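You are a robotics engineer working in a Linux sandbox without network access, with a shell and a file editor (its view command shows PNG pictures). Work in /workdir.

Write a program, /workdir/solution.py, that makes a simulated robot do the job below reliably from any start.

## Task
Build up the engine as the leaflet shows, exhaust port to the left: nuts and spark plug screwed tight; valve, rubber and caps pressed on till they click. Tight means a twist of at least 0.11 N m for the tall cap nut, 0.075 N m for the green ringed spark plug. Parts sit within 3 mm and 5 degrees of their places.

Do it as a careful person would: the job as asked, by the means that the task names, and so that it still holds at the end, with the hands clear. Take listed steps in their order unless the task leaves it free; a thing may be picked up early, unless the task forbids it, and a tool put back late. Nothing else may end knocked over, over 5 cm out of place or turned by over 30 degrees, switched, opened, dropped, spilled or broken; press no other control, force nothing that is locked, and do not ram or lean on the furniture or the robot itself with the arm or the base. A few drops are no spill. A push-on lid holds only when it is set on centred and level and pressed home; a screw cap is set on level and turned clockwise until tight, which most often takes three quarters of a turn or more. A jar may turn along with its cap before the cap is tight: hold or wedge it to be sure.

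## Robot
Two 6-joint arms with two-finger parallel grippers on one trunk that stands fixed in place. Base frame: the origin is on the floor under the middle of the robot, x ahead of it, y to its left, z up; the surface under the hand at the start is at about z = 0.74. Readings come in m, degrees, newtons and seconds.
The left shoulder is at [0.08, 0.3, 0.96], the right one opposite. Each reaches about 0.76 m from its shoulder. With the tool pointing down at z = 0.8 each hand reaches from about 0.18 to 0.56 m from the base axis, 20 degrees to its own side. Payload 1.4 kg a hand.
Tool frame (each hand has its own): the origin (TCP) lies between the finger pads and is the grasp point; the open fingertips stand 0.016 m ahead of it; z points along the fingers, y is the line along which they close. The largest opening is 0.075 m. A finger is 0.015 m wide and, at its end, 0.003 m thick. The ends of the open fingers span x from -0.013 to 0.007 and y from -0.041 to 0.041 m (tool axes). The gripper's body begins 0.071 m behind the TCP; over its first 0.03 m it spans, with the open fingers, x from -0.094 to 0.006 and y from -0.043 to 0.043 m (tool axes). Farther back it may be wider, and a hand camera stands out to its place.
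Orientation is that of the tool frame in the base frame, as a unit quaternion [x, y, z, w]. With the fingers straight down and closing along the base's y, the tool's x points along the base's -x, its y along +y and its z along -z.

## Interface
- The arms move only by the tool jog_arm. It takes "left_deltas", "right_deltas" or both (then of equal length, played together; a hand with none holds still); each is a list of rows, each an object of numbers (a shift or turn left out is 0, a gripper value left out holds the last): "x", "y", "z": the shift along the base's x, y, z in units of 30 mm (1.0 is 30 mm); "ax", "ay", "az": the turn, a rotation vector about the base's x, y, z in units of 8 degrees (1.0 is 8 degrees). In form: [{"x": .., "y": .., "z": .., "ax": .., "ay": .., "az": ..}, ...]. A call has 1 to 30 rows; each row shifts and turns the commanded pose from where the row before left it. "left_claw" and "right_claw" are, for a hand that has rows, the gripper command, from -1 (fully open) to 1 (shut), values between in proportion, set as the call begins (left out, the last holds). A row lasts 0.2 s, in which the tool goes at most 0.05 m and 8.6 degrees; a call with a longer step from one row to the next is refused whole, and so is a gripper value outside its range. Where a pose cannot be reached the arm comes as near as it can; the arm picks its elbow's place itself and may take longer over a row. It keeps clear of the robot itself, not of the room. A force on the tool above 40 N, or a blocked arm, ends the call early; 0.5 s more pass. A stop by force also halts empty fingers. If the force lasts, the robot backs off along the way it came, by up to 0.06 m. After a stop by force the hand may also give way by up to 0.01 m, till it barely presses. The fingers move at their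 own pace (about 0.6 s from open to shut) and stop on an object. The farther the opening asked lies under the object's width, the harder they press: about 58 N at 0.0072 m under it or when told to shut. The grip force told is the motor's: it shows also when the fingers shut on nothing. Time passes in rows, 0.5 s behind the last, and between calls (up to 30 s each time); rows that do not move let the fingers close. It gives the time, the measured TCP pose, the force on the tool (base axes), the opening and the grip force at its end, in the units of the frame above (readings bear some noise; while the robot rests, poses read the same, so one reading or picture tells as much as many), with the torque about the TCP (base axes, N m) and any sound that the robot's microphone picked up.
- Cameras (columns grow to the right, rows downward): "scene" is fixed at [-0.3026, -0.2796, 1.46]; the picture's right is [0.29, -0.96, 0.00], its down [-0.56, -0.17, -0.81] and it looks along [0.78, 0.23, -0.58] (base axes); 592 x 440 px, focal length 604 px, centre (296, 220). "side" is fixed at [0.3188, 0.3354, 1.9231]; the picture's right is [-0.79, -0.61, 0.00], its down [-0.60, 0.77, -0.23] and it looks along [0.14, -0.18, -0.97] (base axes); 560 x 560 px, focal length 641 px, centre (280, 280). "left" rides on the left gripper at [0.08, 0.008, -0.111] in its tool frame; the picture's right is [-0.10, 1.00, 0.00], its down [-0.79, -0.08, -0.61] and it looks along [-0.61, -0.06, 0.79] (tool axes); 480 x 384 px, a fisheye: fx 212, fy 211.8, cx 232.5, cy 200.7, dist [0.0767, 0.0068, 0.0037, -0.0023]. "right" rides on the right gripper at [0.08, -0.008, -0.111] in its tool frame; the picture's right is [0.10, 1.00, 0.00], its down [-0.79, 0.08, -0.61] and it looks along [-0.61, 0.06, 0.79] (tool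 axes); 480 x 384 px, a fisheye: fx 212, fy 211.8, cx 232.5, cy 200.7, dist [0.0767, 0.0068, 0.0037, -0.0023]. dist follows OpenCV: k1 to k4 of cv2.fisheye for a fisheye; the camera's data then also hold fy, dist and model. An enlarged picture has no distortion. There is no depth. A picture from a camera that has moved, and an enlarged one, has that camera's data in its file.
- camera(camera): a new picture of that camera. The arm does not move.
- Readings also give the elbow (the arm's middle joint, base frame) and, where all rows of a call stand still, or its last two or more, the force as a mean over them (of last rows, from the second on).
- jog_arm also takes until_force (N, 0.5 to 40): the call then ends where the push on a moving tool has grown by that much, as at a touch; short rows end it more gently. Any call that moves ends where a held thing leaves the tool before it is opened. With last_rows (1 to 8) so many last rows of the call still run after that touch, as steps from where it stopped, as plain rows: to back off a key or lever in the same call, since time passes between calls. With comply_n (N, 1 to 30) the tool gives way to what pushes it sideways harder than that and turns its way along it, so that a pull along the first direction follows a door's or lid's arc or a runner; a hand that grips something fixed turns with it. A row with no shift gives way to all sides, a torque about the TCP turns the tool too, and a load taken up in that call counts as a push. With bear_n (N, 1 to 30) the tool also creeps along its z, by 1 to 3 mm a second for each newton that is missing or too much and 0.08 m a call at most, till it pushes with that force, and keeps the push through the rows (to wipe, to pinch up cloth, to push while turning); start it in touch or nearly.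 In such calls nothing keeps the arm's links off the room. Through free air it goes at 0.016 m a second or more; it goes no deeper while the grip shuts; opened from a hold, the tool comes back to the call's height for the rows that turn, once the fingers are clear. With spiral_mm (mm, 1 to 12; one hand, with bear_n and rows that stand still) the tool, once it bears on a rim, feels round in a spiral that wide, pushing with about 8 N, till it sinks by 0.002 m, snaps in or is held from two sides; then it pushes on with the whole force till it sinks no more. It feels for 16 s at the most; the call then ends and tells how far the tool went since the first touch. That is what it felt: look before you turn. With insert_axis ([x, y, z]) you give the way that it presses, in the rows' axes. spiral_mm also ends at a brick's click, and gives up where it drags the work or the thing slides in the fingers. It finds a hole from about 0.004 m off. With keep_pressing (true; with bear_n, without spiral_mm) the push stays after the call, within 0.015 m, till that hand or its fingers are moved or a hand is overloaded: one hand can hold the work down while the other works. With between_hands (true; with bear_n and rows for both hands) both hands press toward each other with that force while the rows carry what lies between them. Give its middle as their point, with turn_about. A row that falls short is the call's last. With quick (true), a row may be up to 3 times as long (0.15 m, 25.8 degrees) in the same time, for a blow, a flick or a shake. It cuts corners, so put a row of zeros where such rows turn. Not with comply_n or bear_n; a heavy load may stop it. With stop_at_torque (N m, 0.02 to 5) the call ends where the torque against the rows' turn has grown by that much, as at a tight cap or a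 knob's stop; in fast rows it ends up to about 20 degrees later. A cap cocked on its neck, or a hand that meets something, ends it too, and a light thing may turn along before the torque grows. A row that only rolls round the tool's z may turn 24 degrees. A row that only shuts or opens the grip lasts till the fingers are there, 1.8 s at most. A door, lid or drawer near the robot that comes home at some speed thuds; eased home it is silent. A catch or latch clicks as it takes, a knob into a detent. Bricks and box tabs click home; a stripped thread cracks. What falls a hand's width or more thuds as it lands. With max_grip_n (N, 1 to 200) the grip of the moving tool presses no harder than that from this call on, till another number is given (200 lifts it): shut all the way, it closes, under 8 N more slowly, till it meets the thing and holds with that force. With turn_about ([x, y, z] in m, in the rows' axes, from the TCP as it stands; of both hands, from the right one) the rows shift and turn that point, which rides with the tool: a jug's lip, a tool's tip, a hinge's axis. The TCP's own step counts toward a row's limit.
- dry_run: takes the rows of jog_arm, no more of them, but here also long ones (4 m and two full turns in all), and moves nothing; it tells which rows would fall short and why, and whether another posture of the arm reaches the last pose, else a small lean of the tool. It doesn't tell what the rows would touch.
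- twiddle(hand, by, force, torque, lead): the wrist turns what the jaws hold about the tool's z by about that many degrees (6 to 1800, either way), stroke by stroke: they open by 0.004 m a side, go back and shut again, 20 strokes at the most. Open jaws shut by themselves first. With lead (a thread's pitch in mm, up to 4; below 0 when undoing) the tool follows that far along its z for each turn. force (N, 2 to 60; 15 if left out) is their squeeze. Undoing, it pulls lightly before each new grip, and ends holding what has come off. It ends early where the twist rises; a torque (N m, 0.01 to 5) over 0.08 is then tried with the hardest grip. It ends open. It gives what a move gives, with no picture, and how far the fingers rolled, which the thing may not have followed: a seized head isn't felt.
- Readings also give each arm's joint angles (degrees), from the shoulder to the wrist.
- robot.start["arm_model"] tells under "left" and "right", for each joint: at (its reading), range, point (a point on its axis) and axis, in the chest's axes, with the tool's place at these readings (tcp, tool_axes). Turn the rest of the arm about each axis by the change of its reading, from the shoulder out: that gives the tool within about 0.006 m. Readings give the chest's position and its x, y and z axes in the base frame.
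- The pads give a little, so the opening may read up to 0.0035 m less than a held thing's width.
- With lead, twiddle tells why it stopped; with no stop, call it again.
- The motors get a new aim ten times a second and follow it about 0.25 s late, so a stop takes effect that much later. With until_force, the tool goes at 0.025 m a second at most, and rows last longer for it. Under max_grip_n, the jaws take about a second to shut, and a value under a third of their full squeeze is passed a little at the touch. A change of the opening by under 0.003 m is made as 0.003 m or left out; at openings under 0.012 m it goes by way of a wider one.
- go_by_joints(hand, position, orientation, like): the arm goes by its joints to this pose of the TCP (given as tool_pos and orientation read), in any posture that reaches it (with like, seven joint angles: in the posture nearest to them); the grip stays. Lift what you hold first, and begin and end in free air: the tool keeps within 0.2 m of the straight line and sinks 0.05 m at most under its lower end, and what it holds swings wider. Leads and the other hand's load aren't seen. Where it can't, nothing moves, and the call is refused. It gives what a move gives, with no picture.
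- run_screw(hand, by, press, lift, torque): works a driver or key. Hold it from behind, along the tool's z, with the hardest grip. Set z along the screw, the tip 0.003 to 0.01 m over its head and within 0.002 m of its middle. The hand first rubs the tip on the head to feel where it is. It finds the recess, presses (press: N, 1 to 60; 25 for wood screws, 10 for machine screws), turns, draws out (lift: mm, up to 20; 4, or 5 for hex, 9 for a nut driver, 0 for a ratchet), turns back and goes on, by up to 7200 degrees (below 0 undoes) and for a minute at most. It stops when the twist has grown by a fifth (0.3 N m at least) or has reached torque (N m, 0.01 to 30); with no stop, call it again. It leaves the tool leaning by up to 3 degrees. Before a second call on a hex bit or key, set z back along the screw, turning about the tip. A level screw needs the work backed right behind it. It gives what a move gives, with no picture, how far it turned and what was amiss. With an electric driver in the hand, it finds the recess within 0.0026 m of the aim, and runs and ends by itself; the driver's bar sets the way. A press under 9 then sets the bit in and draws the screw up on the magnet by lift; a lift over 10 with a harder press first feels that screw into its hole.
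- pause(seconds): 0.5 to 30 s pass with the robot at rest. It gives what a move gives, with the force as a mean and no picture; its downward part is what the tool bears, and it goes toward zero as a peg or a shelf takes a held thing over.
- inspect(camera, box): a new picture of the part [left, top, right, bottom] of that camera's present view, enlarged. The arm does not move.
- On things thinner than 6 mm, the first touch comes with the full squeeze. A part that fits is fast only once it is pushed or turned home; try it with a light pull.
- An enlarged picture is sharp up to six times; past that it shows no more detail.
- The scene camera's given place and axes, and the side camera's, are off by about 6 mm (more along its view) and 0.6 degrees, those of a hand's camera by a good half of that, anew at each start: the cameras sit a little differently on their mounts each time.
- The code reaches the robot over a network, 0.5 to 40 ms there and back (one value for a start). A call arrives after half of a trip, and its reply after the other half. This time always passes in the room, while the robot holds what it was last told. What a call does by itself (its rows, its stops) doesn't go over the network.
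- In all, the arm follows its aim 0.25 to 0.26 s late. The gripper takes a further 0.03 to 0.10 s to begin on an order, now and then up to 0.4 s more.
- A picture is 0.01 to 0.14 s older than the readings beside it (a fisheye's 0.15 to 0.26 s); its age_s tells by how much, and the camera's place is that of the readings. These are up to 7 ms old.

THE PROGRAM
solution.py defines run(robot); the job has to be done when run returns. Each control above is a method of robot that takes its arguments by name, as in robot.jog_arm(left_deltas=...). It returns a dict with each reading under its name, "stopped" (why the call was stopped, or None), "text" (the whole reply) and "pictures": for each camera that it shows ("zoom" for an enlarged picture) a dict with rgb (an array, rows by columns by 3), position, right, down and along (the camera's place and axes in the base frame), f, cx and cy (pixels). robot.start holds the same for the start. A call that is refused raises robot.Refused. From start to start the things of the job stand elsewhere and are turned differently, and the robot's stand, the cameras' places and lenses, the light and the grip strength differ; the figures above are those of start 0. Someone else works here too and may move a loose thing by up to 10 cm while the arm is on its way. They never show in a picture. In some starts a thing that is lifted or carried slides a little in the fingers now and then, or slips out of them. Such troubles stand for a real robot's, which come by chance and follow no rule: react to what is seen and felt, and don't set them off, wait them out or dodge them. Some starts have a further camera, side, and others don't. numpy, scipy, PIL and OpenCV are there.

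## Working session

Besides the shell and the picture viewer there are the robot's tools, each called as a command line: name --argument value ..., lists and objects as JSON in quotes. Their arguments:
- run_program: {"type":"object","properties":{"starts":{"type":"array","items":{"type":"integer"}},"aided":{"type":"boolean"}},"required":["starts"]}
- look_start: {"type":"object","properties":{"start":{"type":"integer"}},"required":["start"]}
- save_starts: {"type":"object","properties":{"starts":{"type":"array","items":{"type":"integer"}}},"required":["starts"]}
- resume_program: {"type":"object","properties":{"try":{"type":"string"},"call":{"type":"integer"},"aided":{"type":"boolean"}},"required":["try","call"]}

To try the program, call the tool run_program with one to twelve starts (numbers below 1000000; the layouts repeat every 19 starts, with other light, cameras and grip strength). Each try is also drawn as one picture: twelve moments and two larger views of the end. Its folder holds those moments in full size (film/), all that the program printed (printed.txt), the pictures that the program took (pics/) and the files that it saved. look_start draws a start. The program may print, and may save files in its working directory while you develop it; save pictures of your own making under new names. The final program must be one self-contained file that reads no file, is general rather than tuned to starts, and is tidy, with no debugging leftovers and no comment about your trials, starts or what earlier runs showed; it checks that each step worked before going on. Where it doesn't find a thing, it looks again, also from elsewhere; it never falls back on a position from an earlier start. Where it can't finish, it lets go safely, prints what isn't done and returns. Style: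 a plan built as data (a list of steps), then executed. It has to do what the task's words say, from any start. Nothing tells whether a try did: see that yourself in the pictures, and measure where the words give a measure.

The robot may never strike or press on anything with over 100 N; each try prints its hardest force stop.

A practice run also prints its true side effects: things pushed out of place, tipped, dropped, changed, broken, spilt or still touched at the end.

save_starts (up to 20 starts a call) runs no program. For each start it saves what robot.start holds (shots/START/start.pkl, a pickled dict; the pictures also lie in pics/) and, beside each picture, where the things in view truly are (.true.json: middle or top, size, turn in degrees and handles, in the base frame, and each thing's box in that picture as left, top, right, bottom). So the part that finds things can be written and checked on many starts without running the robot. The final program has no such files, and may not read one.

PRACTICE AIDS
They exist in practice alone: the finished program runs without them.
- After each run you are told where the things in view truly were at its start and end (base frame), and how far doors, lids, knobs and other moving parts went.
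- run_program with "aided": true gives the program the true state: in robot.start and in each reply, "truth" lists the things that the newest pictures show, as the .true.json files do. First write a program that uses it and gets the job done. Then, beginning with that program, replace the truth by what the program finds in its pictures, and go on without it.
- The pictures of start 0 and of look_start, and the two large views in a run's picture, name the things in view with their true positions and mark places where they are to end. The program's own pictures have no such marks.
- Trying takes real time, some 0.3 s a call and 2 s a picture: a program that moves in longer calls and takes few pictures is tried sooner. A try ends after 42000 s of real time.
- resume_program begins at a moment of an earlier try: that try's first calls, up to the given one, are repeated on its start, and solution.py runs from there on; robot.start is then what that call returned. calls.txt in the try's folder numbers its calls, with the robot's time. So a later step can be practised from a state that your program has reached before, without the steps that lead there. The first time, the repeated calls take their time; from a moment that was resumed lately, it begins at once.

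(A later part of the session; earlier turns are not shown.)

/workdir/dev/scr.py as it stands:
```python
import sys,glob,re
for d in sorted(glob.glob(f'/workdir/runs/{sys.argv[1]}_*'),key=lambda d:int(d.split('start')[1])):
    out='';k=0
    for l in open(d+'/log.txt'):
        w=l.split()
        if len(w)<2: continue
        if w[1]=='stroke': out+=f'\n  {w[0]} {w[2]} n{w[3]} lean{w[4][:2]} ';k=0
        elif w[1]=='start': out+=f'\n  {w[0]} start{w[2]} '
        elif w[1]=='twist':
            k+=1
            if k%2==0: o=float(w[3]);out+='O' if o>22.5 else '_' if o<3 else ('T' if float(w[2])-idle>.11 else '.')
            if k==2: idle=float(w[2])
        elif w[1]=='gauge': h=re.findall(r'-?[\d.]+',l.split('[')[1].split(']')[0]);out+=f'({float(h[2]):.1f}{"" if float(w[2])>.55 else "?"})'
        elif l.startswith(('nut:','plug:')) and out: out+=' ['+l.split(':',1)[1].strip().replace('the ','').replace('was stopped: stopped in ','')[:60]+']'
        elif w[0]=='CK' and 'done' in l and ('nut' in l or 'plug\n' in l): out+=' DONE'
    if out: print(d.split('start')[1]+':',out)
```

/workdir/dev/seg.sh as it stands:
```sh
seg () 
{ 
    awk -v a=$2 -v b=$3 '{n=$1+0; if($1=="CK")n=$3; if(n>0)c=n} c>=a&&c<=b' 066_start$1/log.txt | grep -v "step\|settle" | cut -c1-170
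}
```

```bash
cd /workdir/runs; awk -v a=2028 -v b=2060 '{n=$1+0; if($1=="CK")n=$3; if(n>0)c=n} c>=a&&c<=b' 066_start7/log.txt | grep step | cut -c1-200; cat /workdir/src/d_linkage.py
```

```text
2029    step right [ 0.   -0.41  0.    0.42  1.06  0.  ] share [  nan  1.75   nan -1.19  1.01   nan] boost [1.7  1.15 1.15 1.31 1.15 1.15] friction [ 0.   -1.58  0.    0.93  1.01  0.  ]
2033    step right [ 0.    0.    0.    0.55 -0.23 -0.54] share [  nan   nan   nan  0.17 -0.55  1.1 ] boost [1.7  1.15 1.15 1.47 1.15 1.31] friction [ 0.    0.    0.    0.93 -1.01 -0.65]
2037    step right [ 0.    0.    0.    0.55  0.   -0.46] share [ nan  nan  nan 0.05  nan 0.45] boost [1.7  1.15 1.15 1.63 1.15 1.31] friction [ 0.    0.    0.    0.93  0.   -0.65]
2041    step right [ 0.    0.    0.    0.55  0.   -0.39] share [  nan   nan   nan -0.06   nan  0.74] boost [1.7  1.15 1.15 1.79 1.15 1.31] friction [ 0.    0.    0.    0.93  0.   -0.65]
2045    step right [ 0.    0.    0.    0.56 -0.21  0.  ] share [  nan   nan   nan -0.02 -0.12   nan] boost [1.7  1.15 1.15 1.8  1.31 1.15] friction [ 0.    0.    0.    0.93 -1.01  0.  ]
2049    step right [ 0.    0.    0.    0.57 -0.24  0.  ] share [  nan   nan   nan -0.11  0.86   nan] boost [1.7  1.15 1.15 1.8  1.47 1.15] friction [ 0.    0.    0.    0.93 -1.01  0.  ]
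2053    step right [0.   0.   0.   0.58 0.   0.  ] share [  nan   nan   nan -0.24   nan   nan] boost [1.7  1.15 1.15 1.8  1.15 1.15] friction [0.   0.   0.   0.93 0.   0.  ]
2057    step right [ 0.    0.    0.    0.62  0.   -0.34] share [  nan   nan   nan -0.01   nan  0.58] boost [1.7  1.15 1.15 1.8  1.15 1.31] friction [ 0.    0.    0.    0.94  0.   -0.65]
# ---------------------------------------------------------------- an arm's joints

JOINTS = [0, 1, 3, 4, 5, 6]
DOWN = np.diag([-1.0, 1.0, -1.0])
MASSES = np.array([0, 1.47, 0.98, 0.47, 0.4, 0.9])
OFFSET, SAG, PLAY, BASE, MOUNT = (slice(k, k + 6) for k in range(0, 30, 6))
USUAL_ERRORS = np.r_[np.zeros(6), np.array([0, 0.04, 0.1, 0.25, 0.4, 0]) * DEG,
                     np.array([-0.16, -0.06, -0.05, -0.1, -0.15, -0.1]) * DEG, np.zeros(12)]
ERROR_SPREAD = np.r_[np.array([0.5, 0.6, 0.6, 2.5, 1.8, 2.5, 0.01, 0.05, 0.1, 0.25, 0.3, 0.1]) * DEG,
                     np.full(6, 0.1 * DEG), 8 * MM, 4 * MM, 2 * MM, 0.7 * DEG, 1.2 * DEG, 0.01 * DEG,
                     np.full(3, 0.4 * MM), np.full(3, 0.15 * DEG)]


def turns(axis, angles):
    """The matrices that turn about one of the three axes."""
    R = np.zeros(np.shape(angles) + (3, 3))
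    i, j = (axis + 1) % 3, (axis + 2) % 3
    R[..., axis, axis] = 1
    R[..., i, i] = R[..., j, j] = np.cos(angles)
    R[..., j, i] = np.sin(angles)
    R[..., i, j] = -R[..., j, i]
    return R


class Linkage:
    """The geometry of one arm, and the errors of its joint readings as learnt from pictures."""

    def __init__(self, start, side):
        model = start["arm_model"][side]
        rest = np.radians(model["at"])[JOINTS]
        points, axes = np.array(model["point"])[JOINTS], unit(np.array(model["axis"])[JOINTS])
        wrist = points[4] + axes[4] * np.dot(points[5] - points[4], axes[4])
        steps = np.diff(np.vstack([points[:4], wrist]), axis=0)
        self.bars = (steps[:, 2] + 1j * (steps @ np.cross(axes[1], Z))) * np.exp(-1j * np.r_[0, np.cumsum(rest[1:4])])
        self.foot = points[0] + start["chest position"]
        self.tip = np.array(model["tool_axes"]) @ (model["tcp"] - wrist)
        self.limits = np.radians(model["range"])[JOINTS]
        self.limits[0] = -100 * DEG, 100 * DEG
        self.errors, self.spread = USUAL_ERRORS.copy(), np.diag(ERROR_SPREAD ** 2)
        own = self.solve(pose(np.add(model["tcp"], start["chest position"]), np.array(model["tool_axes"]).T))[0]
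        self.signs = np.sign(np.sum(self.links(own)[1] * axes, 1))
        self.zeros = np.round((own - self.signs * rest) / math.pi) * math.pi

    def angles(self, told, position):
        """The joint angles from their rounded readings, refined by the tool's position."""
        q = self.zeros + self.signs * np.radians(told)[JOINTS]
        points, axes, T = self.links(q)
        J = np.cross(axes, T[:3, 3] - points).T
        return q + J.T @ np.linalg.solve(J @ J.T + 0.1 ** 2 * np.eye(3), position - T[:3, 3])

    def links(self, angles):
        """For joint angles (one set or many): a point on each axis, the axes, and the tool's pose."""
        pitch = np.cumsum(angles[..., 1:4], -1)
        flat = self.bars[0] + np.cumsum(self.bars[1:] * np.exp(1j * pitch), -1)
        flat = np.concatenate([0 * flat[..., :1], 0 * flat[..., :1] + self.bars[0], flat, flat[..., -1:]], -1)
        plane = turns(2, angles[..., 0])
        points = self.foot + flat.imag[..., None] * plane[..., None, :, 0] + flat.real[..., None] * Z
        fork = plane @ turns(1, pitch[..., 2] - math.pi)
        T = np.zeros(angles.shape[:-1] + (4, 4))
        T[..., :3, :3] = fork @ turns(0, math.pi / 2 - angles[..., 4]) @ DOWN @ turns(2, angles[..., 5])
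        T[..., :3, 3], T[..., 3, 3] = points[..., 5, :] + T[..., :3, :3] @ self.tip, 1
        across = plane[..., 1]
        return points, np.stack([plane[..., 2], across, across, across, -fork[..., 0], T[..., :3, 2]], -2), T

    def solve(self, T):
        """The joint angles for tool poses, and by what angle they keep clear of their limits."""
        wrist = T[..., :3, 3] - T[..., :3, :3] @ self.tip - self.foot
        swivel = np.arctan2(wrist[..., 1], wrist[..., 0])
        R = turns(2, -swivel) @ T[..., :3, :3]
        pitch = np.arctan2(-R[..., 0, 2], -R[..., 2, 2]) + math.pi
        rest = wrist[..., 2] + 1j * np.hypot(wrist[..., 0], wrist[..., 1]) - self.bars[0]
        rest = rest - self.bars[3] * np.exp(1j * pitch)
        upper, fore = np.abs(self.bars[1:3])
        cosine = (np.abs(rest) ** 2 - upper ** 2 - fore ** 2) / (2 * upper * fore)
        bend = np.arccos(np.clip(cosine, -1, 1))
        elbow = bend - np.angle(self.bars[2] / self.bars[1])
        shoulder = np.angle(rest / (self.bars[1] + self.bars[2] * np.exp(1j * elbow)))
        angles = np.stack([swivel, shoulder, elbow, wrap(pitch - shoulder - elbow),
                           np.arccos(np.clip(R[..., 1, 2], -1, 1)), np.arctan2(R[..., 1, 0], R[..., 1, 1])], -1)
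        room = np.minimum(angles - self.limits[:, 0], self.limits[:, 1] - angles).min(-1)
        spare = upper + fore - np.abs(rest)
        return angles, np.minimum(room, (spare - 4.5 * MM) * DEG / (1.3 * MM))

    def weight(self, angles):
        """The torque of the arm's weight about each joint."""
        points, axes, T = self.links(angles)
        ends = np.concatenate([points[..., 1:, :], (T @ [-0.04, 0, -0.04, 1])[..., None, :3]], -2)
        outer = np.cumsum(MASSES[::-1])[::-1, None]
        moments = np.cumsum((MASSES[:, None] * (points + ends) / 2)[..., ::-1, :], -2)[..., ::-1, :] - outer * points
        return 9.8 * (axes[..., 1] * moments[..., 0] - axes[..., 0] * moments[..., 1])

    def base(self):
        return shifted(about(self.foot, rot(self.errors[BASE][3:])), self.errors[BASE][:3])

    def slip(self, q, slack=0.0):
        """True joint angles less their readings; slack (-1 to 1) is where each motor stands within its play."""
        return self.errors[OFFSET] + self.errors[SAG] * self.weight(q) + self.errors[PLAY] * slack

    def true(self, q, slack=0.0):
        """The links where they truly are at the given readings."""
        points, axes, T = self.links(q + self.slip(q, slack))
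        base = self.base()
        return apply(base, points), axes @ base[:3, :3].T, base @ T

    def readings(self, T):
        """The readings at which the tool truly has these poses, and the room left to the limits."""
        angles, room = self.solve(inv(self.base()) @ T)
        q = angles - self.slip(angles - self.errors[OFFSET])
        return q, np.minimum(room, np.minimum(q - self.limits[:, 0], self.limits[:, 1] - q).min(-1))

    def jacobian(self, q, point=None):
        points, axes, T = self.true(q)
        return np.c_[np.cross(axes, (T[:3, 3] if point is None else point) - points), axes].T

    def influence(self, q, slack):
        """The tool's true pose, and how each error nudges it."""
        T = self.true(q, slack)[2]
        back = np.kron(np.eye(2), T[:3, :3].T)
        J = back @ self.jacobian(q)
        base = np.eye(6)
        base[:3, 3:] = np.cross(np.eye(3), T[:3, 3] - self.foot).T
        return T, np.hstack([J, J * self.weight(q), J * slack, back @ base, np.eye(6)])


def calibrate(sightings, engine, engine_free):
    """Fit the arms' errors, and the engine's place, to hand poses that were seen relative to the engine."""
    linkages = list(dict.fromkeys(s[0] for s in sightings))
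    size = len(ERROR_SPREAD)
    sigma = np.r_[np.array([0.05, 0.05, 0.2]) * (1 if engine_free else 1e-7), np.tile(ERROR_SPREAD, len(linkages))]
    roughness = np.diag(np.r_[np.full(3, 0.5 * MM), np.full(3, 0.1 * DEG)] ** 2)
    for round_number in range(4):
        total = np.diag(sigma ** -2.0)
        push = total @ np.concatenate([np.zeros(3)] + [USUAL_ERRORS - k.errors for k in linkages])
        for linkage, q, slack, seen, spread in sightings:
            T, influence = linkage.influence(q, slack)
            J = np.zeros((6, len(sigma)))
            first = 3 + size * linkages.index(linkage)
            J[:, first:first + size] = influence
            J[:3, :3] = -T[:3, :3].T @ np.c_[X, Y, np.cross(Z, T[:3, 3] - engine.T[:3, 3])]
            J[3:, 2] = -T[2, :3]
            error = between(nudge(T, linkage.errors[MOUNT]), engine.T @ seen)
            weight = np.linalg.inv(spread + roughness)
            if round_number:
                weight /= 1 + error @ weight @ error / 30
            total += J.T @ weight @ J
            push += J.T @ weight @ error
        spread = np.linalg.inv(total * np.outer(sigma, sigma)) * np.outer(sigma, sigma)
        step = spread @ push
        engine.T = pose(engine.T[:3, 3] + [step[0], step[1], 0], rot(Z * step[2]) @ engine.T[:3, :3])
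        for k, linkage in enumerate(linkages):
            own = slice(3 + size * k, 3 + size * (k + 1))
            linkage.errors, linkage.spread = linkage.errors + step[own], spread[own, own]
```

```bash
cd /workdir/runs; . ../dev/seg.sh; seg 12 965 1030 | cut -c1-150; echo; seg 9 520 560 | cut -c1-150; echo ; seg 9 880 895 | cut -c1-150
```

```text
965   sink 11.76 short -0.67
968 line up [0.94 0.52 0.9  0.57 0.7  0.6 ] [-0.14 -0.05 -0.94] part [-0.63 -0.08  1.06  0.14  0.05  0.07] sd [0.12 0.08 0.21]
968 lowered [-0.86  0.94 -7.38  0.19  2.62 -0.  ]
CK call 971 t 963 cpu 141 placed washer
972 orient left [ 0.6   0.34 -0.38 -0.2  -0.13 -0.27]
973 locate washer [0.92 0.92 0.91 0.35] [-0.38 -0.4   2.3  -0.07 -0.25 -0.01]
973 standing 2.32 False
CK call 973 t 963 cpu 141 done 10 washer
980 look at washer [(array([-2.65, -1.05, -0.08,  0.06,  0.08, -0.01]), 1.11)]
980 plan washer 4.44 [('left', 'hold 34 lean 0', 'skew 0', 30, [-0.03, -0.03, 0.18], 1.0)]
984 level [ 0.93 -0.02 -0.07  0.07 -0.23 -0.19]
985 examine washer 0.96 [ 0.64  0.19  0.2   0.14 -0.07  6.02]
987 examine washer 0.80 [ 1.02 -0.14  0.73 -0.24  0.01  0.06]
989 examine washer 0.09 [ 1.64  2.1   3.48 -0.25 -0.04 -0.  ]
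990 examine washer 0.12 [ 13.82  -5.33   3.28   0.34  -0.06 -11.94]
washer: the washer is not where it was
CK call 990 t 994 cpu 146 trouble
997 look at washer [(array([-0.74, -0.09, -0.88,  0.16,  0.02, -6.07]), 1.1)]
997 plan washer 5.40 [('left', 'hold 34 lean -0', 'skew 0', 30, [-0.03, -0.03, 0.18], 1.0)]
1000 level [ 0.56 -0.2  -0.37  0.1  -0.19  0.06]
1001 examine washer 0.97 [-0.12  0.11  0.03  0.22 -0.04  6.01]
1003 examine washer 0.77 [ 1.21 -0.18  0.78 -0.32 -0.04  0.1 ]
1005 examine washer 0.10 [ 0.68  3.12  2.43 -0.18  0.74 -6.1 ]
1006 examine washer 0.14 [14.98 -1.02  4.81  0.38  0.53  0.05]
washer: the washer is not where it was
CK call 1006 t 1018 cpu 150 trouble
1013 look at washer [(array([-0.61,  0.23, -0.83,  0.07,  0.03, -6.12]), 1.11)]
1013 plan washer 6.41 [('left', 'hold 34 lean 0', 'skew 0', 30, [-0.03, -0.03, 0.18], 1.0)]
1016 level [-0.45  0.11 -0.26  0.05 -0.05  0.  ]
1017 examine washer 0.96 [-0.67 -0.09 -0.12  0.22 -0.14  0.01]
1019 examine washer 0.93 [ 1.26 -0.12  0.84 -0.29  0.03  6.  ]
1021 examine washer 0.09 [ 0.92  1.25  1.79  0.37 -0.08 -6.  ]
1022 examine washer 0.14 [15.27 -0.97  5.03 -0.19 -0.81 11.96]
washer: the washer is not where it was
CK call 1022 t 1043 cpu 154 trouble
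FAILED [(10, 'washer')]
1029 look at washer [(array([-2.72, -1.47, -0.02,  0.04,  0.03, 89.98]), 1.11)]
1029 plan washer 2.88 [('left', 'hold 34 lean 0', 'skew 0', 30, [0.03, -0.03, 0.18], 1.0)]

522 level [-0.57 -0.4  -1.03 -0.42 -0.08  0.02]
523 examine barrel 0.79 [-0.69 -0.73 -1.67 -0.36 -0.02  0.15]
525 examine barrel 0.83 [ 0.71  0.19 -0.28  0.07 -0.01 -0.07]
527 examine barrel 0.86 [ 0.52 -0.25 -0.05  0.08 -0.17 -0.  ]
532 grip 27.50 of 27.95 51.80 [ 0.45 -0.37  0.69  0.06 -0.54 -0.11]
barrel: the left arm was stopped: stopped in row 9 (left hand): the held thing left the tool; the commanded pose is now the measured one
CK call 533 t 593 cpu 83 trouble
546 port [-12.04   0.     5.76 -11.17]
546 port [-12.04 -24.71   7.11 -34.5 ]
549 port [-38.39 -46.02  16.5  -59.97]
553 port [-48.7  -54.27  22.35 -62.28]
556 port [-48.7  -59.77  27.31 -75.01]
556 look at barrel [(array([-36.35,  -2.62, -83.12,   3.17,   7.96,   6.64]), 1.23)]
556 plan barrel 3.64 [('left', 'hold 52 lean 18', 'skew 0', 42, [-0.24, -0.02, 0.0], 1.0), ('right', 'hold 102 lean 48', 'skew 0', 43, [-0.0, -0.0, 0.
559 level [-0.35  1.2  -0.83 -0.05  0.09  0.11]
560 examine barrel 0.96 [ 0.28  0.14 -0.7  -0.08  0.    0.02]

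882 line up [0.64 0.62 0.84 0.18 0.9  0.22] [-0.09  0.06 -0.11] part [ 0.17 -0.14 -0.18  0.1   0.11  0.03] sd [0.21 0.18 0.09]
882 off [-6.42 -0.97] height 11.80 [ 0.42  0.54 -0.18]
886 line up [0.66 0.59 0.85 0.13 0.89 0.2 ] [-0.11 -0.19  0.2 ] part [ 0.79 -0.27 -0.02 -0.05  0.68  0.1 ] sd [0.22 0.19 0.09]
886 off [-6.84 -0.45] height 11.40 [ 0.8   0.47 -0.03]
887   sink 18.40 short 1.85
890 line up [0.64 0.68 0.89 0.19 0.96 0.42] [0.23 0.09 0.62] part [-0.86 -1.4   0.42 -0.09 -0.72  0.  ] sd [0.2  0.18 0.08]
890 lowered [10.58  2.02 -2.13 -0.29 -0.68  0.39]
barrel: the barrel does not go on
CK call 891 t 874 cpu 130 trouble
barrel: the right arm was stopped: stopped in row 3 (right hand): the held thing left the tool; the commanded pose is now the measured one
CK call 893 t 877 cpu 130 trouble
FAILED [(6, 'barrel')]
END 6 [(6, 'barrel')]
```

```bash
cd /workdir/dev; cat harness.py | head -80; cat snaps.py; cat vs.py | head -30
```

```text
import pickle,time,traceback,glob,os,sys
np.set_printoptions(precision=2,suppress=True,linewidth=170)
QUIET=set()
def trace(tag,*a):
    if tag.strip() not in QUIET: print(ROBOT.n,tag,*[f'{x:.2f}' if isinstance(x,float) else x for x in a])
def G6(a,b): return gap(a,b)*np.repeat([1000,1/DEG],3)
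def said(r): return ' / '.join(l[:90] for l in r['text'].split('\n') if not l.startswith(('left','right','chest')))
def describe(e,moves): return [(m.arm.side,'hold %d lean %.0f'%(m.hold,angle(m.grasp[:3,2],-Z)/DEG*np.sign(-m.grasp[2,0])),'skew %.0f'%(norm(rotvec(m.skew[:3,:3]))/DEG),round(m.opening*1000),apply(inv(e.engine.T),m.goal[:3,3]).round(2).tolist(),round(m.goal[2,2],1).item()) for m in moves]
def record(tag,arm,path):
    with open('moves.pkl','ab') as f: pickle.dump((tag,arm.side,path[-4:],arm.q,arm.aim,arm.linkage.weight(arm.q),arm.load.name if arm.load else None,np.r_[arm.reply[arm.side+'_ft_force'],arm.reply[arm.side+'_ft_torque']]),f)
class Counted:
    def __init__(s,robot): s.robot=robot;s.start=robot.start;s.Refused=robot.Refused;s.n=0;s.last=robot.start;s.log=[]
    def __getattr__(s,k):
        f=getattr(s.robot,k)
        def call(**a):
            s.n+=1;r=f(**a)
            if 't' in r: s.last=r
            with open('replies.pkl','ab') as o: pickle.dump((s.n,k,{**r,'pictures':{c:{**P,'rgb':None} for c,P in r.get('pictures',{}).items()}}),o)
            with open('replies.txt','a') as o: o.write(f"{s.n} {k} {({x:(len(y) if x.endswith('deltas') else y) for x,y in a.items()})} stopped={r.get('stopped')} | "+' / '.join(l for l in r['text'].split('\n') if not l.startswith(('left_','right_','chest')))+'\n')
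            return r
        return call
def _named():
    g={k:v for k,v in globals().items() if isinstance(v,(type,Shape)) or callable(v) and getattr(v,'__module__',None)==__name__ or type(v).__name__ in('Kind','Sort')}
    for k,v in list(g.items()):
        if type(v).__name__ in('Kind','Sort'): g[k+'.shape']=v.shape
    g.update({f'F{k}':v for k,v in FINGERS.items()})
    return g
def checkpoint(state,label=''):
    names={id(v):k for k,v in _named().items()};names[id(ROBOT)]='ROBOT'
    class P(pickle.Pickler):
        def persistent_id(s,o): return names.get(id(o))
    r=ROBOT.last
    with open(f"ck_{r['t']:.1f}_{ROBOT.n}.pkl",'wb') as f:
        pickle.dump((np.r_[r['left_tool_pos'],r['right_tool_pos']],ROBOT.n),f);P(f).dump(state)
    print(f"CK call {ROBOT.n} t {r['t']:.0f} cpu {time.process_time():.0f} {label}")
def load_ck(path,robot=None):
    names=_named();names['ROBOT']=robot
    class U(pickle.Unpickler):
        def persistent_load(s,k): return names[k]
    with open(path,'rb') as f:
        n=pickle.load(f)[1];return U(f).load(),n
def restore():
    r=ROBOT.start
    if r['t']==0: return None
    if 'SNAP' in globals(): return from_snap(*SNAP)[0]
    here=np.r_[r['left_tool_pos'],r['right_tool_pos']]
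    files=[f for f in sorted(glob.glob("/workdir/runs/*/ck_*.pkl"),reverse=True) if abs(float(f.split('ck_')[1].split('_')[0])-r['t'])<3+r['t']*.01]
    best=min(files,key=lambda f:round(norm(pickle.load(open(f,'rb'))[0]-here)*1000+.2*abs(float(f.split('ck_')[1].split('_')[0])-r['t']),1))
    state,ROBOT.n=load_ck(best,ROBOT);print('resumed',best,r['t'],(pickle.load(open(best,'rb'))[0]-here)*1000)
    if 'upgrade' in globals(): upgrade(state)
    for a in state.arms: a.read(r)
    return state
def pack(view,**kw):
    a=view.arm
    return dict(rgb=cv2.imencode('.png',view.rgb)[1],f=view.f,cx=view.centre[0]+.5,cy=view.centre[1]+.5,hand=view.frame.parent.T.copy(),mount=view.frame.T.copy(),
        side=a.side,opening=a.opening,q=a.q.copy(),oq=a.other.q.copy(),ohand=a.other.hand.T.copy(),oopening=a.other.opening,**kw)
def show(view,bodies,name='',covers=()):
    im=(255*(view.rgb[...,::-1]/255.)**(1/1.3)).astype(np.uint8).copy()
    for k,b in enumerate(bodies):
        n,p,a=visible(view,b,covers,250,border=0)
        for u,v in view.project(apply(b.world(),p)): cv2.circle(im,(int(round(u*4)),int(round(v*4))),3,[(0,255,0),(255,255,0),(255,0,255),(0,255,255)][k%4],-1,cv2.LINE_AA,2)
    cv2.putText(im,f'{ROBOT.n} {name}',(4,14),0,.5,(0,255,255),1);cv2.imwrite(f'v{ROBOT.n:04d}_{len(glob.glob(f"v{ROBOT.n:04d}*"))}.jpg',im)
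def run(robot):
    global ROBOT
    ROBOT=Counted(robot);out=sys.stdout;sys.stdout=open('log.txt','w',buffering=1)
    global STATE
    STATE=restore()
    try: script(ROBOT,STATE)
    except Exception:
        traceback.print_exc(file=sys.stdout)
        if STATE is not None: checkpoint(STATE,'crash')
    sys.stdout.close();sys.stdout=out;print(''.join(open('log.txt').readlines()[-2:])[-200:])
SHAPES={}
def snap(tag,e,args):
    names={id(v):k for k,v in _named().items()};names[id(ROBOT)]='ROBOT'
    class P(pickle.Pickler):
        def persistent_id(s,o):
            if id(o) in names: return names[id(o)]
            if isinstance(o,np.ndarray) and o.dtype==np.uint8 and o.size>50000: return ('blank',o.shape)
            if isinstance(o,Shape):
"""offline access to snapshots: for s in Snaps(run).of('line_up'): e,a,k=s.load(); e.line_up(*a,**k)"""
import glob,pickle,io,zlib,sys,os
for _f in sorted(glob.glob('/workdir/src/[a-z]*_*.py')): exec(compile(open(_f).read(),_f,'exec'))
OFFLINE=True
exec(open('/workdir/dev/harness.py').read())
sys.path.insert(0,"/workdir/dev")
SHOWN=[]
def show(view,bodies,name='',covers=()):
    im=(255*(view.rgb[...,::-1]/255.)**(1/1.3)).astype(np.uint8).copy()
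    for k,b in enumerate(bodies):
        n,p,a=visible(view,b,covers,300,border=0)
        for u,v in view.project(apply(b.world(),p)): cv2.circle(im,(int(round(u*4)),int(round(v*4))),3,[(0,255,0),(255,255,0),(255,0,255),(0,255,255)][k%4],-1,cv2.LINE_AA,2)
    cv2.putText(im,f'{ROBOT.n} {name}',(4,14),0,.5,(0,255,255),1);SHOWN.append(im)
def sheet(cols=4,scale=.8,ims=None):
    ims=[cv2.resize(i,(int(480*scale),)*2,interpolation=cv2.INTER_AREA) for i in (SHOWN if ims is None else ims)];ims+=[ims[0]*0]*(-len(ims)%cols)
    cv2.imwrite('/tmp/a.png',np.vstack([np.hstack(ims[k:k+cols]) for k in range(0,len(ims),cols)]))
def record(*a): pass
def checkpoint(*a): pass
def _all(path):
    out=[]
    with open(path,'rb') as f:
        while 1:
            try: out.append(pickle.load(f))
            except EOFError: return out
class Played:
    class Refused(Exception): pass
    def __init__(s,run,n): s.run,s.n=run,n
    def __getattr__(s,k):
        def call(**a):
            s.n+=1;kind,r=s.run.replies[s.n]
            if kind!=k: raise StopIteration(f'{s.n}: {kind} was called, not {k}')
            r=dict(r)
            if k=='inspect': r['pictures']={'zoom':{**r['pictures']['zoom'],'rgb':s.run.picture(s.n)}}
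            return r
        return call
class Run:
    def __init__(s,name):
        s.dir=sorted(glob.glob(f'/workdir/runs/{name}' if '_' in str(name) else f'/workdir/runs/{name}_*'))[0];s.name=os.path.basename(s.dir)
        s.replies={n:(k,r) for n,k,r in _all(s.dir+'/replies.pkl')};s.snaps=_all(s.dir+'/snaps.pkl');s.shapes=[]
        for d in _all(s.dir+'/shapes.pkl'): o=Shape.__new__(Shape);o.__dict__.update(d);s.shapes.append(o)
    def picture(s,n):
        if not hasattr(s,'files'):
            f=sorted(glob.glob(s.dir+'/pics/*_zoom.png'),key=lambda f:int(os.path.basename(f).split('_')[0]));ns=[k for k in sorted(s.replies) if s.replies[k][0]=='inspect']
            s.files=dict(zip(ns[::-1],f[::-1]))
        return cv2.imread(s.files[n])[...,::-1].copy()
    def of(s,*tags): return [x for x in s.snaps if x[0] in tags]
    def at(s,n,tag=None): return [x for x in s.snaps if x[1]<n and tag in (None,x[0])][-1]
    def load(s,x):
        global ROBOT
        ROBOT=Played(s,x[1]);names=_named();names['ROBOT']=ROBOT
        class U(pickle.Unpickler):
            def persistent_load(u,k): return (np.zeros(k[1],np.uint8) if k[0]=='blank' else s.shapes[k[1]]) if isinstance(k,tuple) else names[k]
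        e,(a,k)=U(io.BytesIO(zlib.decompress(x[3]))).load()
        if 'upgrade' in globals(): upgrade(e)
        return e,a,k
    def redo(s,x):
        e,a,k=s.load(x);return e,a,getattr(e,x[0])(*a,**k)
"""vs.py run first last [cols] [scale]: sheet of overlay pictures"""
import sys,glob,cv2,numpy as np,os
d=sorted(glob.glob(f"/workdir/runs/{sys.argv[1]}") or glob.glob(f"/workdir/runs/{sys.argv[1]}*"))[0]
spec=sys.argv[2].split(',');cols=int(sys.argv[3]) if len(sys.argv)>3 else 4;sc=float(sys.argv[4]) if len(sys.argv)>4 else .7
def ok(n): return any(int(s.split('-')[0])<=n<=int(s.split('-')[-1]) for s in spec)
fs=[f for f in sorted(glob.glob(d+'/v*.jpg')) if ok(int(os.path.basename(f)[1:5]))][:24]
ims=[cv2.resize(cv2.imread(f),(int(480*sc),)*2,interpolation=cv2.INTER_AREA) for f in fs];ims+=[ims[0]*0]*(-len(ims)%cols)
cv2.imwrite(sys.argv[5] if len(sys.argv)>5 else '/tmp/a.png',np.vstack([np.hstack(ims[k:k+cols]) for k in range(0,len(ims),cols)]))
```

```bash
cd /workdir/dev; python3 vs.py 066_start12 985-990 4 0.6 /tmp/a.png; python3 vs.py 066_start9 872-890 5 0.5 /tmp/b.png; cd ../runs; . ../dev/seg.sh; seg 9 575 720 | grep -v "line up" | cut -c1-120
```

```text
575 level [ 1.16 -0.12  3.25 -0.09 -0.15  0.05]
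577 put down True [-3.96  1.03  3.81  0.52  0.5  -0.25]
586 port [-26.4    1.43 -23.58 -48.93]
586 port [-24.15  -4.66 -64.85 -74.05]
590 port [ -24.15    1.52 -110.    -74.05]
594 port [ -49.67   11.61 -135.28  -91.8 ]
598 port [ -49.67   -1.82 -194.62 -115.94]
598 look at barrel [(array([-1.61, -0.89,  0.25, -0.09, -0.33, -0.08]), 1.2)]
598 plan barrel 0.83 [('right', 'hold 102 lean 48', 'skew 0', 43, [-0.0, -0.0, 0.08], 1.0)]
602 level [0.24 0.29 0.4  0.03 0.   0.02]
603 examine barrel 0.96 [-0.83 -1.12  0.43  0.07  0.52 -0.43]
605 examine barrel 0.96 [-1.37  1.73 -0.17  0.06  0.07  0.18]
607 examine barrel 0.94 [ 0.35 -0.34  0.41 -0.04 -0.1  -0.05]
613 grip 28.50 of 28.67 51.80 [ 0.62 -0.12  1.99  0.69  0.09 -1.  ]
615 load barrel 0.57 [ 0.47  3.9   8.69 -2.52 -4.84  0.46] opening 25.00
616 load barrel 0.60 [ 0.49  3.97  8.9  -2.86 -5.06  0.15] opening 25.00
618 load barrel 0.51 [ 3.86  3.11  3.29 -2.09 -0.27  0.15] opening 25.00
619 load barrel 0.56 [ 3.81  3.35  3.02 -2.13 -0.25  0.3 ] opening 25.00
621 load barrel 0.70 [-0.47 -0.45  1.03 -0.79  1.13  1.62] opening 25.00
622 load barrel 0.68 [-0.82 -1.32  2.07  0.34  0.76  1.53] opening 25.00
623 watched True
624 orient left [-0.47  1.67 -1.52 -0.1   0.23 -0.01]
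625 orient right [-0.39 -0.81 -2.31  0.21  0.59  0.06]
626 load barrel 0.97 [-0.83 -1.62  1.3   2.56  0.22  1.99] opening 25.00
630 off [-4.38 -5.29] height 9.75 [-0.26 -0.14 -0.2 ]
634 off [ 1.46 -1.6 ] height 6.97 [ 0.36 -0.85 -0.18]
638 off [ 0.92 -0.46] height 7.13 [ 0.36 -0.86 -0.08]
639   sink 14.13 short 0.66
642 lowered [-1.65  0.35 -6.12 -0.58  1.48  0.15]
643 orient right [ 0.16 -0.02  0.09 -0.09  0.05  0.01]
647 off [-0.17 -0.66] height 7.76 [ 0.12  0.24 -0.44]
648   sink 14.76 short 2.36
651 lowered [-0.37  0.36 -3.91 -0.27  0.33  0.51]
652 orient right [ 0.02 -0.15  0.4  -0.09  0.05 -0.04]
656 off [1.8  0.59] height 9.48 [ 0.96 -1.22  0.33]
660 off [1.74 0.64] height 9.53 [ 1.   -1.08  0.22]
665 load barrel 0.97 [-0.03 -0.16  0.36  0.13  0.08  0.04] opening 25.00
666 triangulate [0.54 0.46 0.48 0.35 0.53 0.36 0.5  0.33 0.38]
666 off [1.74 0.82] height 9.59 [ 1.03 -0.85  0.06]
671 load barrel 0.97 [-0.1  -0.2   0.62  0.14  0.09  0.05] opening 25.00
672 triangulate [0.53 0.47 0.45 0.28 0.52 0.32 0.5  0.32 0.4 ]
672 off [1.74 0.85] height 9.68 [ 1.02 -0.83  0.07]
677 load barrel 0.97 [-0.04 -0.16  0.89  0.01  0.17  0.04] opening 25.00
678 triangulate [0.53 0.5  0.45 0.31 0.52 0.34 0.63 0.32 0.42]
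678 off [ 0.12 -3.7 ] height 5.54 [ 1.09  0.09 -0.77]
682 off [ 0.98 -0.24] height 5.71 [ 2.19 -0.89  1.37]
686 off [ 1.19 -0.1 ] height 5.76 [ 2.35 -0.89  1.42]
690 off [1.26 0.17] height 6.00 [ 2.37 -0.92  1.36]
694 off [1.24 0.15] height 6.07 [ 2.36 -1.    1.32]
698 off [-0.47 -1.49] height 5.96 [ 1.95 -1.06  0.72]
702 off [-0.68 -1.35] height 5.99 [ 1.77 -1.29  1.2 ]
706 off [-1.57 -1.48] height 7.36 [ 1.56 -0.48  0.33]
710 off [-2.13 -1.77] height 8.36 [ 1.29 -0.31  0.08]
711   sink 15.36 short 2.68
712   sink 15.36 short 1.51
715 lowered [ 3.74  1.68 -3.41 -1.39  0.35 -0.09]
717 orient right [-0.39  0.84 -0.77 -0.11  0.26 -0.18]
```

View /tmp/a.png

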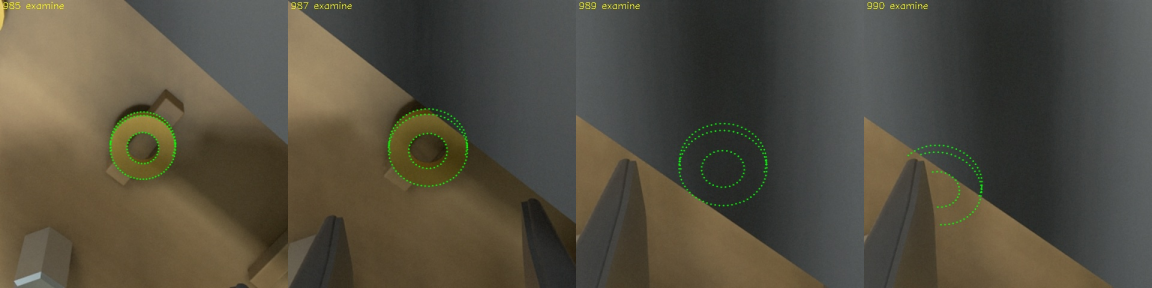

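View /tmp/b.png

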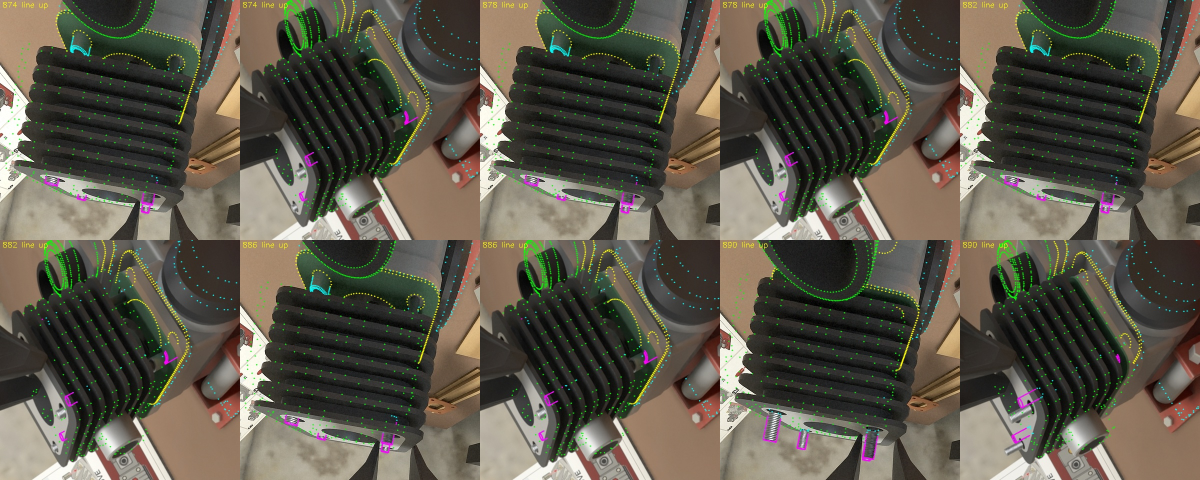

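```bash
cd /workdir; grep -n -A14 "^def nut_shape\|^def head_shape\|^def plug_shape\|^def plug_cap_shape\|^def washer_shape" src/b_shapes.py | grep -v "^--" | cut -d- -f2- | grep -v '^$' | cut -c1-170; grep -n -B1 -A6 "^FINGER\b\|^FINGER =\|^STUD" src/b_shapes.py | cut -c1-170; grep -n -A8 "def covers" src/f_start.py; cd dev; python3 scr.py 066 | cut -c1-220 | head -40
```

```text
121:def head_shape():
    s = Shape(2.0)
    s.slab(94, 94, 12, 0, 12, "grey")
    s.ring(7.6, 12)
    for x, y in STUDS:
        s.ring(4.4, 12, at(x, y))
    sideways = pose(matrix=np.c_[Y, Z, X])
    for side in (1, -1):
        for x, end, top in ((15.1, 46, 14.7), (43, 40, 12.9)):
            outline = np.array([(-end, 12), (end, 12), (end, 18.7), (top, 32), (-top, 32), (-end, 18.7)])
            s.prism(outline, side * x - 1.5, side * x + 1.5, "grey", sideways)
        s.prism(np.array([(17, 12), (46, 12), (46, 18.7), (17, 30.6)]) * [side, 1], -1.5, 1.5, "grey", sideways)
    return s.finish()
136:def washer_shape():
    s = Shape(0.8)
    s.lathe([(8, 0), (8, 2.5)], "yellow")
    s.ring(3.9, 0)
    s.ring(3.9, 2.5)
    return s.finish()
144:def nut_shape():
    s = Shape(0.8)
    s.prism(hexagon(13), 0, 24.8, "grey")
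    s.solid(np.vstack([level(hexagon(13), 24.8), level(hexagon(11), 26)]), "grey")
    s.loop(hexagon(11), 26)
    s.ring(4.4, 0)
    return s.finish()
153:def plug_shape():
    s = Shape(1.0)
    s.lathe([(5.5, 0), (6.8, 1), (6.8, 12)], "black", rings=(0, 2))
    s.lathe([(10, 12), (10, 20)], "grey")
    s.prism(hexagon(20.6), 20, 29.2, "grey")
    s.lathe([(6, 29.2), (6, 60.4), (5, 61.9)], "grey")
    s.lathe([(3, 61.9), (3, 69.3)], "grey")
    for z in (33.9, 35, 36.4, 37.5):
        s.ring(6.05, z)
    return s.finish()
165:def plug_cap_shape():
    s = Shape(1.0)
    s.lathe([(10.5, 0), (10.5, 36), (7, 46)], "scarlet", rings=(0, 2))
    s.ring(7.8, 0)
    return s.finish()
WASHER_RIBS = [(x, -27) for x in (-75, -25, 25, 75)]
PEGS = [(x, 15) for x in (-75, -25, 25, 75)] + [(-120, 0), (120, 0)]
def board_shape():
    s = Shape(2.5)
    s.plank(279.5, 99.5, 0, 8, "wood")
    for x, y in PEGS:
2-
3:STUDS = [(29, 29), (-29, -29), (29, -29), (-29, 29)]
4-DECK, STUD_TOP = 92.0, 184.2
5-
6-
7-def engine_shape():
8-    s = Shape(2.5)
9-    s.plank(269.5, 149.3, 0, 5.6, "red", at(55.1))
--
211-# Along a finger: z, the x of its sloping edge, and the y of its inner and outer faces.
212:FINGER = np.array([(16, -5.5, -0.1, 2.8), (-10.8, -29.7, 0.7, 7.5), (-28, -45.5, 1.8, 14.7), (-40, -62, 2.6, 19.7),
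213-                   (-46, -77, 3.0, 22.2), (-50, -96, 3.0, 24), (-59, -96, 3.0, 25)])
214-FINGER_EDGE = 5.5
215-
216-
217-def finger_shape(side):
218-    s = Shape(2.0)
133:    def covers(self, arm):
134-        """What may hide things from an arm's camera."""
135-        return [body for body in self.room.bodies if body.name != "unknown"] + arm.other.cover()
136-
137-    def sight(self, arm, rough=False):
138-        """Take a picture of the engine and learn from it where the hand is. Tells whether that worked."""
139-        view = arm.picture(self.place(45, 0, 80), 0.15)
140-        arm.hand.doubt(0.03 if rough else 0.004, 0.08 if rough else 0.02)
141-        match = lock(view, self.engine, arm.hand, self.covers(arm), *((8, 24) if rough else (0, 8)))
0: 
  1259 start95 
  1263 right n25 lean24 (4.5)O....(2.9)....(1.8)....(0.4)....(-0.8)...(-1.1) DONE
  1386 start90  [left arm cannot reach]
  1389 right n25 lean36 (5.5)O..._(4.0)..__(4.1)____(4.0)____(3.9)____(3.9)____(4.0)_ [right arm row 10 (right hand): force on tool passed its limi]
  1487 right n25 lean36 (3.7)O....(2.7)....(1.2)____(1.5)___(1.9)_(2.5)____(1.9)____(1.8)____(2.6)____(2.4)____(2.1)_ [right arm was stopped: out of reach]
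  1757 start105 
  1761 right n25 lean24 (5.2)O....(3.9)....(2.9)....(1.3)....(0.1).. [right arm row 19 (right hand): held thing left tool; command]
  1834 right n25 lean24 (-0.6)O..(-0.6) DONE
  1981 start85  [right arm cannot reach]
  1984 right n19 lean42 (6.1)O....(5.3)....(4.5)....(3.2)....(2.7)....(1.6)____(1.8)____(1.7)____(1.7)____(0.9)____(0.5)____(1.1)____(2.1)_ [nut is not tight]
  2164 right n19 lean42 (2.1)O____(2.1)____(2.0)____(2.0)____(2.2)____(1.5)____(1.8)____(1.6)____(1.5)____(0.8)____(-1.0)____(-1.7?) [nut is not to be seen on its thread] [right arm did not get through] [fingers have mis
7: 
  1030 start110 
  1034 right n25 lean30 (5.9)O....(4.2)....(3.0)....(1.8)....(0.4)T.(0.0) DONE
  1154 start90 
  1158 right n19 lean48 (6.5)O....(5.5)....(4.3)..__(4.4)____(4.6)____(4.9)____(5.1)____(5.3)____(5.2)____(5.6)____(5.7)____(6.5) [right arm row 10 (right hand): force on tool passed its limi]
  1324 right n19 lean48 (6.5)O....(5.5)....(4.4)....(3.5)....(2.6) [right arm row 6 (right hand): held thing left tool; commande]
  1392 right n19 lean48 (2.6)O....(1.6)..T.(1.1) DONE
  1490 start15 
  1494 right n25 lean30 (6.1)O....(4.7)....(3.4)....(2.0)....(0.7).T [right arm row 7 (right hand): held thing left tool; commande]
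  1567 right n25 lean30 (-0.1)O..(0.0) DONE
  1683 start110 
  1687 right n19 lean42 (8.1)O____(8.3) [right arm row 7 (right hand): held thing left tool; commande]
  1713 right n19 lean42 (8.3)O..T.(7.5).T.T(6.5).T..(5.5)..TT(4.7)..T.(3.5)...T(2.2) [right arm row 7 (right hand): held thing left tool; commande]
  1810 right n19 lean42 (2.5)O..(2.7).(2.7).(2.5).(3.0) [right arm row 14 (right hand): held thing left tool; command]
  1933 start90  [right arm cannot reach]
  1936 right n25 lean42 (4.3)O....(2.9)....(1.6)...T(0.3)T(0.0) DONE
8: 
  1691 start120 
  1695 right n25 lean30 (5.3)O....(3.6)....(2.3)....(1.1)....(-0.2).TT(-0.4) DONE
  1895 start115 
  1899 right n25 lean24 (5.2)O....(4.0)....(2.9)._._(2.2)____(1.8)____(1.8)____(1.8)____(1.4)____(1.0)____(0.4)_ [nut is not tight]
  2038 right n25 lean24 (-0.1)O____(0.0)____(-0.2)____(-0.3)____(-0.5)____(-0.4)____(-0.6)____(-0.7)____(-0.8)____(-0.8)_ [nut is not tight]
  2176 right n25 lean24 (-1.3)O____(-2.4)____(-4.6?) [nut is not to be seen on its thread]
  2351 start100 
  2355 right n25 lean24 (7.2)O....(5.2)____(5.7)____(5.7)____(5.8)____(5.9).___(5.7)____(5.7)____(5.8)____(7.0)_ [nut is not tight]
  2494 right n25 lean24 (5.7)O____(5.5)____(5.6)____(5.6)____(5.7)____(5.6)____(5.5)____(5.6)____(5.5)____(5.4)_ [nut is not tight]
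  2632 right n25 lean24 (3.8)O____(4.7?) [nut is not to be seen on its thread] [no hand can get at nut] [no hand can get at nut] [no hand can get at nut]
  2821 start90 
```

```bash
cd /workdir/runs; python3 - <<'E'
import re
for s,a,b in ((7,1034,1100),(7,1494,1580),(8,1695,1775),(0,1263,1340),(7,1936,1992),(13,1800,2100)):
    out=[]
    for l in open(f'066_start{s}/log.txt'):
        w=l.split()
        if w and w[0].isdigit() and a<=int(w[0])<=b:
            if w[1]=='twist': out.append(f'{float(w[2]):.2f}/{float(w[3]):.1f}')
            if w[1]=='gauge': out.append('('+l.split(']')[0].split()[-1]+')')
    print(s,' '.join(out[:75]))
E
```

```text
7 (5.92) 0.13/24.0 0.09/24.2 0.13/12.0 0.11/12.0 0.08/12.0 0.12/12.0 0.10/12.0 0.08/12.0 0.11/12.0 0.11/12.0 (4.18) 0.14/12.0 0.09/12.0 0.11/12.0 0.11/12.0 0.13/12.0 0.13/12.0 0.08/12.2 0.11/12.0 (3.) 0.10/12.2 0.08/12.0 0.13/12.0 0.07/12.0 0.13/12.0 0.08/12.0 0.12/12.0 0.11/12.0 (1.79) 0.12/12.0 0.09/12.0 0.11/12.0 0.09/12.0 0.10/12.0 0.10/12.0 0.09/12.0 0.10/12.0 (0.42) 0.20/12.0 0.27/12.2
7 (6.13) 0.09/24.4 0.07/24.4 0.13/12.0 0.09/12.0 0.10/12.0 0.09/12.0 0.15/12.0 0.09/12.0 0.12/12.0 0.11/12.0 (4.7) 0.13/12.0 0.09/12.0 0.16/12.0 0.09/12.0 0.12/12.0 0.06/12.0 0.14/12.0 0.13/12.0 (3.39) 0.10/12.0 0.07/12.0 0.13/12.0 0.05/12.0 0.11/12.0 0.12/12.0 0.15/12.0 0.12/12.0 (2.05) 0.11/12.0 0.08/12.0 0.11/12.0 0.10/12.0 0.15/12.0 0.11/12.0 0.12/12.0 0.09/12.0 (0.67) 0.11/12.0 0.09/12.0 0.13/12.0 0.20/12.0 (-0.05) 0.08/23.8 0.09/24.0 0.31/13.2 0.08/13.4 0.28/13.2
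8 (5.28) 0.09/24.2 0.08/24.0 0.09/14.0 0.12/14.0 0.12/13.8 0.07/13.6 0.14/12.0 0.09/12.0 0.10/12.4 0.11/12.4 (3.63) 0.10/12.4 0.08/12.4 0.10/12.4 0.06/12.4 0.13/12.4 0.11/12.4 0.11/12.0 0.11/12.0 (2.33) 0.13/12.4 0.09/12.4 0.10/12.4 0.10/12.4 0.09/12.2 0.08/12.2 0.12/12.2 0.08/12.0 (1.1) 0.12/12.2 0.08/12.0 0.10/12.4 0.07/12.4 0.10/12.2 0.10/12.2 0.08/12.0 0.09/12.0 (-0.16) 0.12/12.0 0.15/12.0 0.08/13.6 0.29/13.2 0.11/13.6 0.28/13.0 (-0.42)
0 (4.46) 0.16/23.8 0.11/23.5 0.16/13.7 0.11/13.7 0.15/14.0 0.08/14.0 0.11/13.7 0.14/13.7 0.07/12.0 0.08/12.0 (2.91) 0.12/12.0 0.08/12.0 0.10/12.3 0.09/12.0 0.09/12.0 0.11/12.0 0.12/12.0 0.06/12.0 (1.83) 0.11/12.0 0.11/12.0 0.13/12.0 0.12/12.0 0.10/12.0 0.10/12.0 0.14/12.0 0.14/12.0 (0.36) 0.11/12.0 0.14/12.0 0.13/12.0 0.07/12.0 0.13/12.0 0.13/12.0 0.13/12.3 0.10/12.0 (-0.8) 0.11/12.0 0.11/12.0 0.41/12.3 0.18/13.7 0.32/12.3 0.19/13.7 (-1.15)
7 (4.28) 0.13/24.0 0.04/24.0 0.13/11.0 0.10/11.0 0.12/10.8 0.11/10.8 0.15/10.8 0.10/10.8 0.14/11.0 0.07/10.8 (2.88) 0.13/11.0 0.11/11.0 0.14/11.0 0.08/11.0 0.14/11.0 0.12/11.0 0.14/11.0 0.10/11.0 (1.59) 0.14/11.0 0.10/11.0 0.11/11.0 0.12/11.0 0.12/11.2 0.08/11.2 0.22/11.0 0.20/11.0 (0.27) 0.29/11.0 0.21/11.0 (0.01)
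13 (5.35) 0.14/23.8 0.13/23.8 0.13/12.2 0.13/12.2 0.14/12.2 0.10/12.2 0.13/11.9 0.10/11.9 0.14/12.2 0.09/12.2 (4.09) 0.15/12.2 0.10/12.2 0.12/12.2 0.11/12.2 0.10/12.2 0.18/12.2 0.08/12.2 0.08/12.2 (2.65) 0.18/11.9 0.10/11.9 0.15/11.9 0.11/11.9 0.13/11.9 0.12/11.9 0.11/12.2 0.12/12.2 (1.4) 0.11/12.2 0.14/12.2 0.14/12.2 0.10/12.2 0.12/12.2 0.11/11.9 0.12/12.2 0.09/12.2 (-0.07) 0.10/12.2 0.11/12.2 0.11/11.9 0.12/11.9 0.12/12.2 0.11/12.2 0.20/12.2 0.14/12.2 (-1.34) 0.15/12.2 0.10/12.2 0.11/12.6 0.12/12.6 0.15/12.2 0.12/11.9 0.13/12.2 0.14/12.2 (-2.62) 0.23/13.6 0.40/12.2 0.21/13.9 0.33/12.2 (-2.79)
```

```bash
cd /workdir/dev; python3 vs.py 066_start7 1682,1691,1717,1803,1814,1840 3 0.7 /tmp/a.png; cd ../runs; . ../dev/seg.sh; seg 7 1676 1720 | grep -v twist | cut -c1-140; grep -i "nut\|washer" 066_start7/*.txt | grep -v "^066_start7/log\|replies\|calls" | tail -12 | cut -c1-200
```

```text
1676 line up [0.96 0.98 0.   0.77 0.   0.74] [-0.24  0.42 -0.25] part [ 0.03 -0.03  0.06  0.07 -0.08  0.09] sd [0.21 0.13 0.05]
1676 off [-0.08 -0.26] height 5.77 [ 0.45  0.47 -0.01]
1677   sink 11.77 short 1.92
1680 line up [0.   0.97 0.   0.5  0.   0.5 ] [0.45 0.13 0.56] part [-0.07 -0.   -0.09  0.01  0.28 -0.54] sd [0.64 0.33 0.21]
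1680 lowered [ 0.42  0.5  -2.16 -0.88 -0.09  0.  ]
1681   sink 3.00 short 2.71
1682   sink 3.00 short 2.70
1683 start 110 [ 0.43  0.39  8.27 -0.88 -0.08 -0.64]
CK call 1687 t 2855 cpu 205 placed nut
1687 stroke right 19 42.00
1691 orient right [-1.11  0.33  2.17 -0.12 -0.62  0.26]
1692 gauge 0.80 [ 0.3  -0.15  8.14] tilt 0.53 phase 55.51
1709 orient right [-1.03  0.94  1.02  0.01 -0.06  0.24]
1710 gauge 0.93 [ 0.39 -0.16  8.35] tilt 0.36 phase 42.69
nut: the right arm was stopped: stopped in row 7 (right hand): the held thing left the tool; the commanded pose is now the measured one
CK call 1711 t 2924 cpu 207 trouble
1713 stroke right 19 42.00
1717 orient right [-0.38 -0.87  0.36 -0.04 -0.32  0.01]
1718 gauge 0.83 [0.24 0.03 8.28] tilt 0.63 phase 8.78
066_start7/printed.txt:FAILED [(0, 'oil cap'), (16, 'nut'), (18, 'plug cap')]
066_start7/printed.txt:END 19 [(0, 'oil cap'), (16, 'nut'), (18, 'plug cap')]Traceback (most recent call last):
  File "/workdir/dev/vs.py", line 7, in <module>
    ims=[cv2.resize(cv2.imread(f),(int(480*sc),)*2,interpolation=cv2.INTER_AREA) for f in fs];ims+=[ims[0]*0]*(-len(ims)%cols)
                                                                                                    ~~~^^^
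IndexError: list index out of range
```

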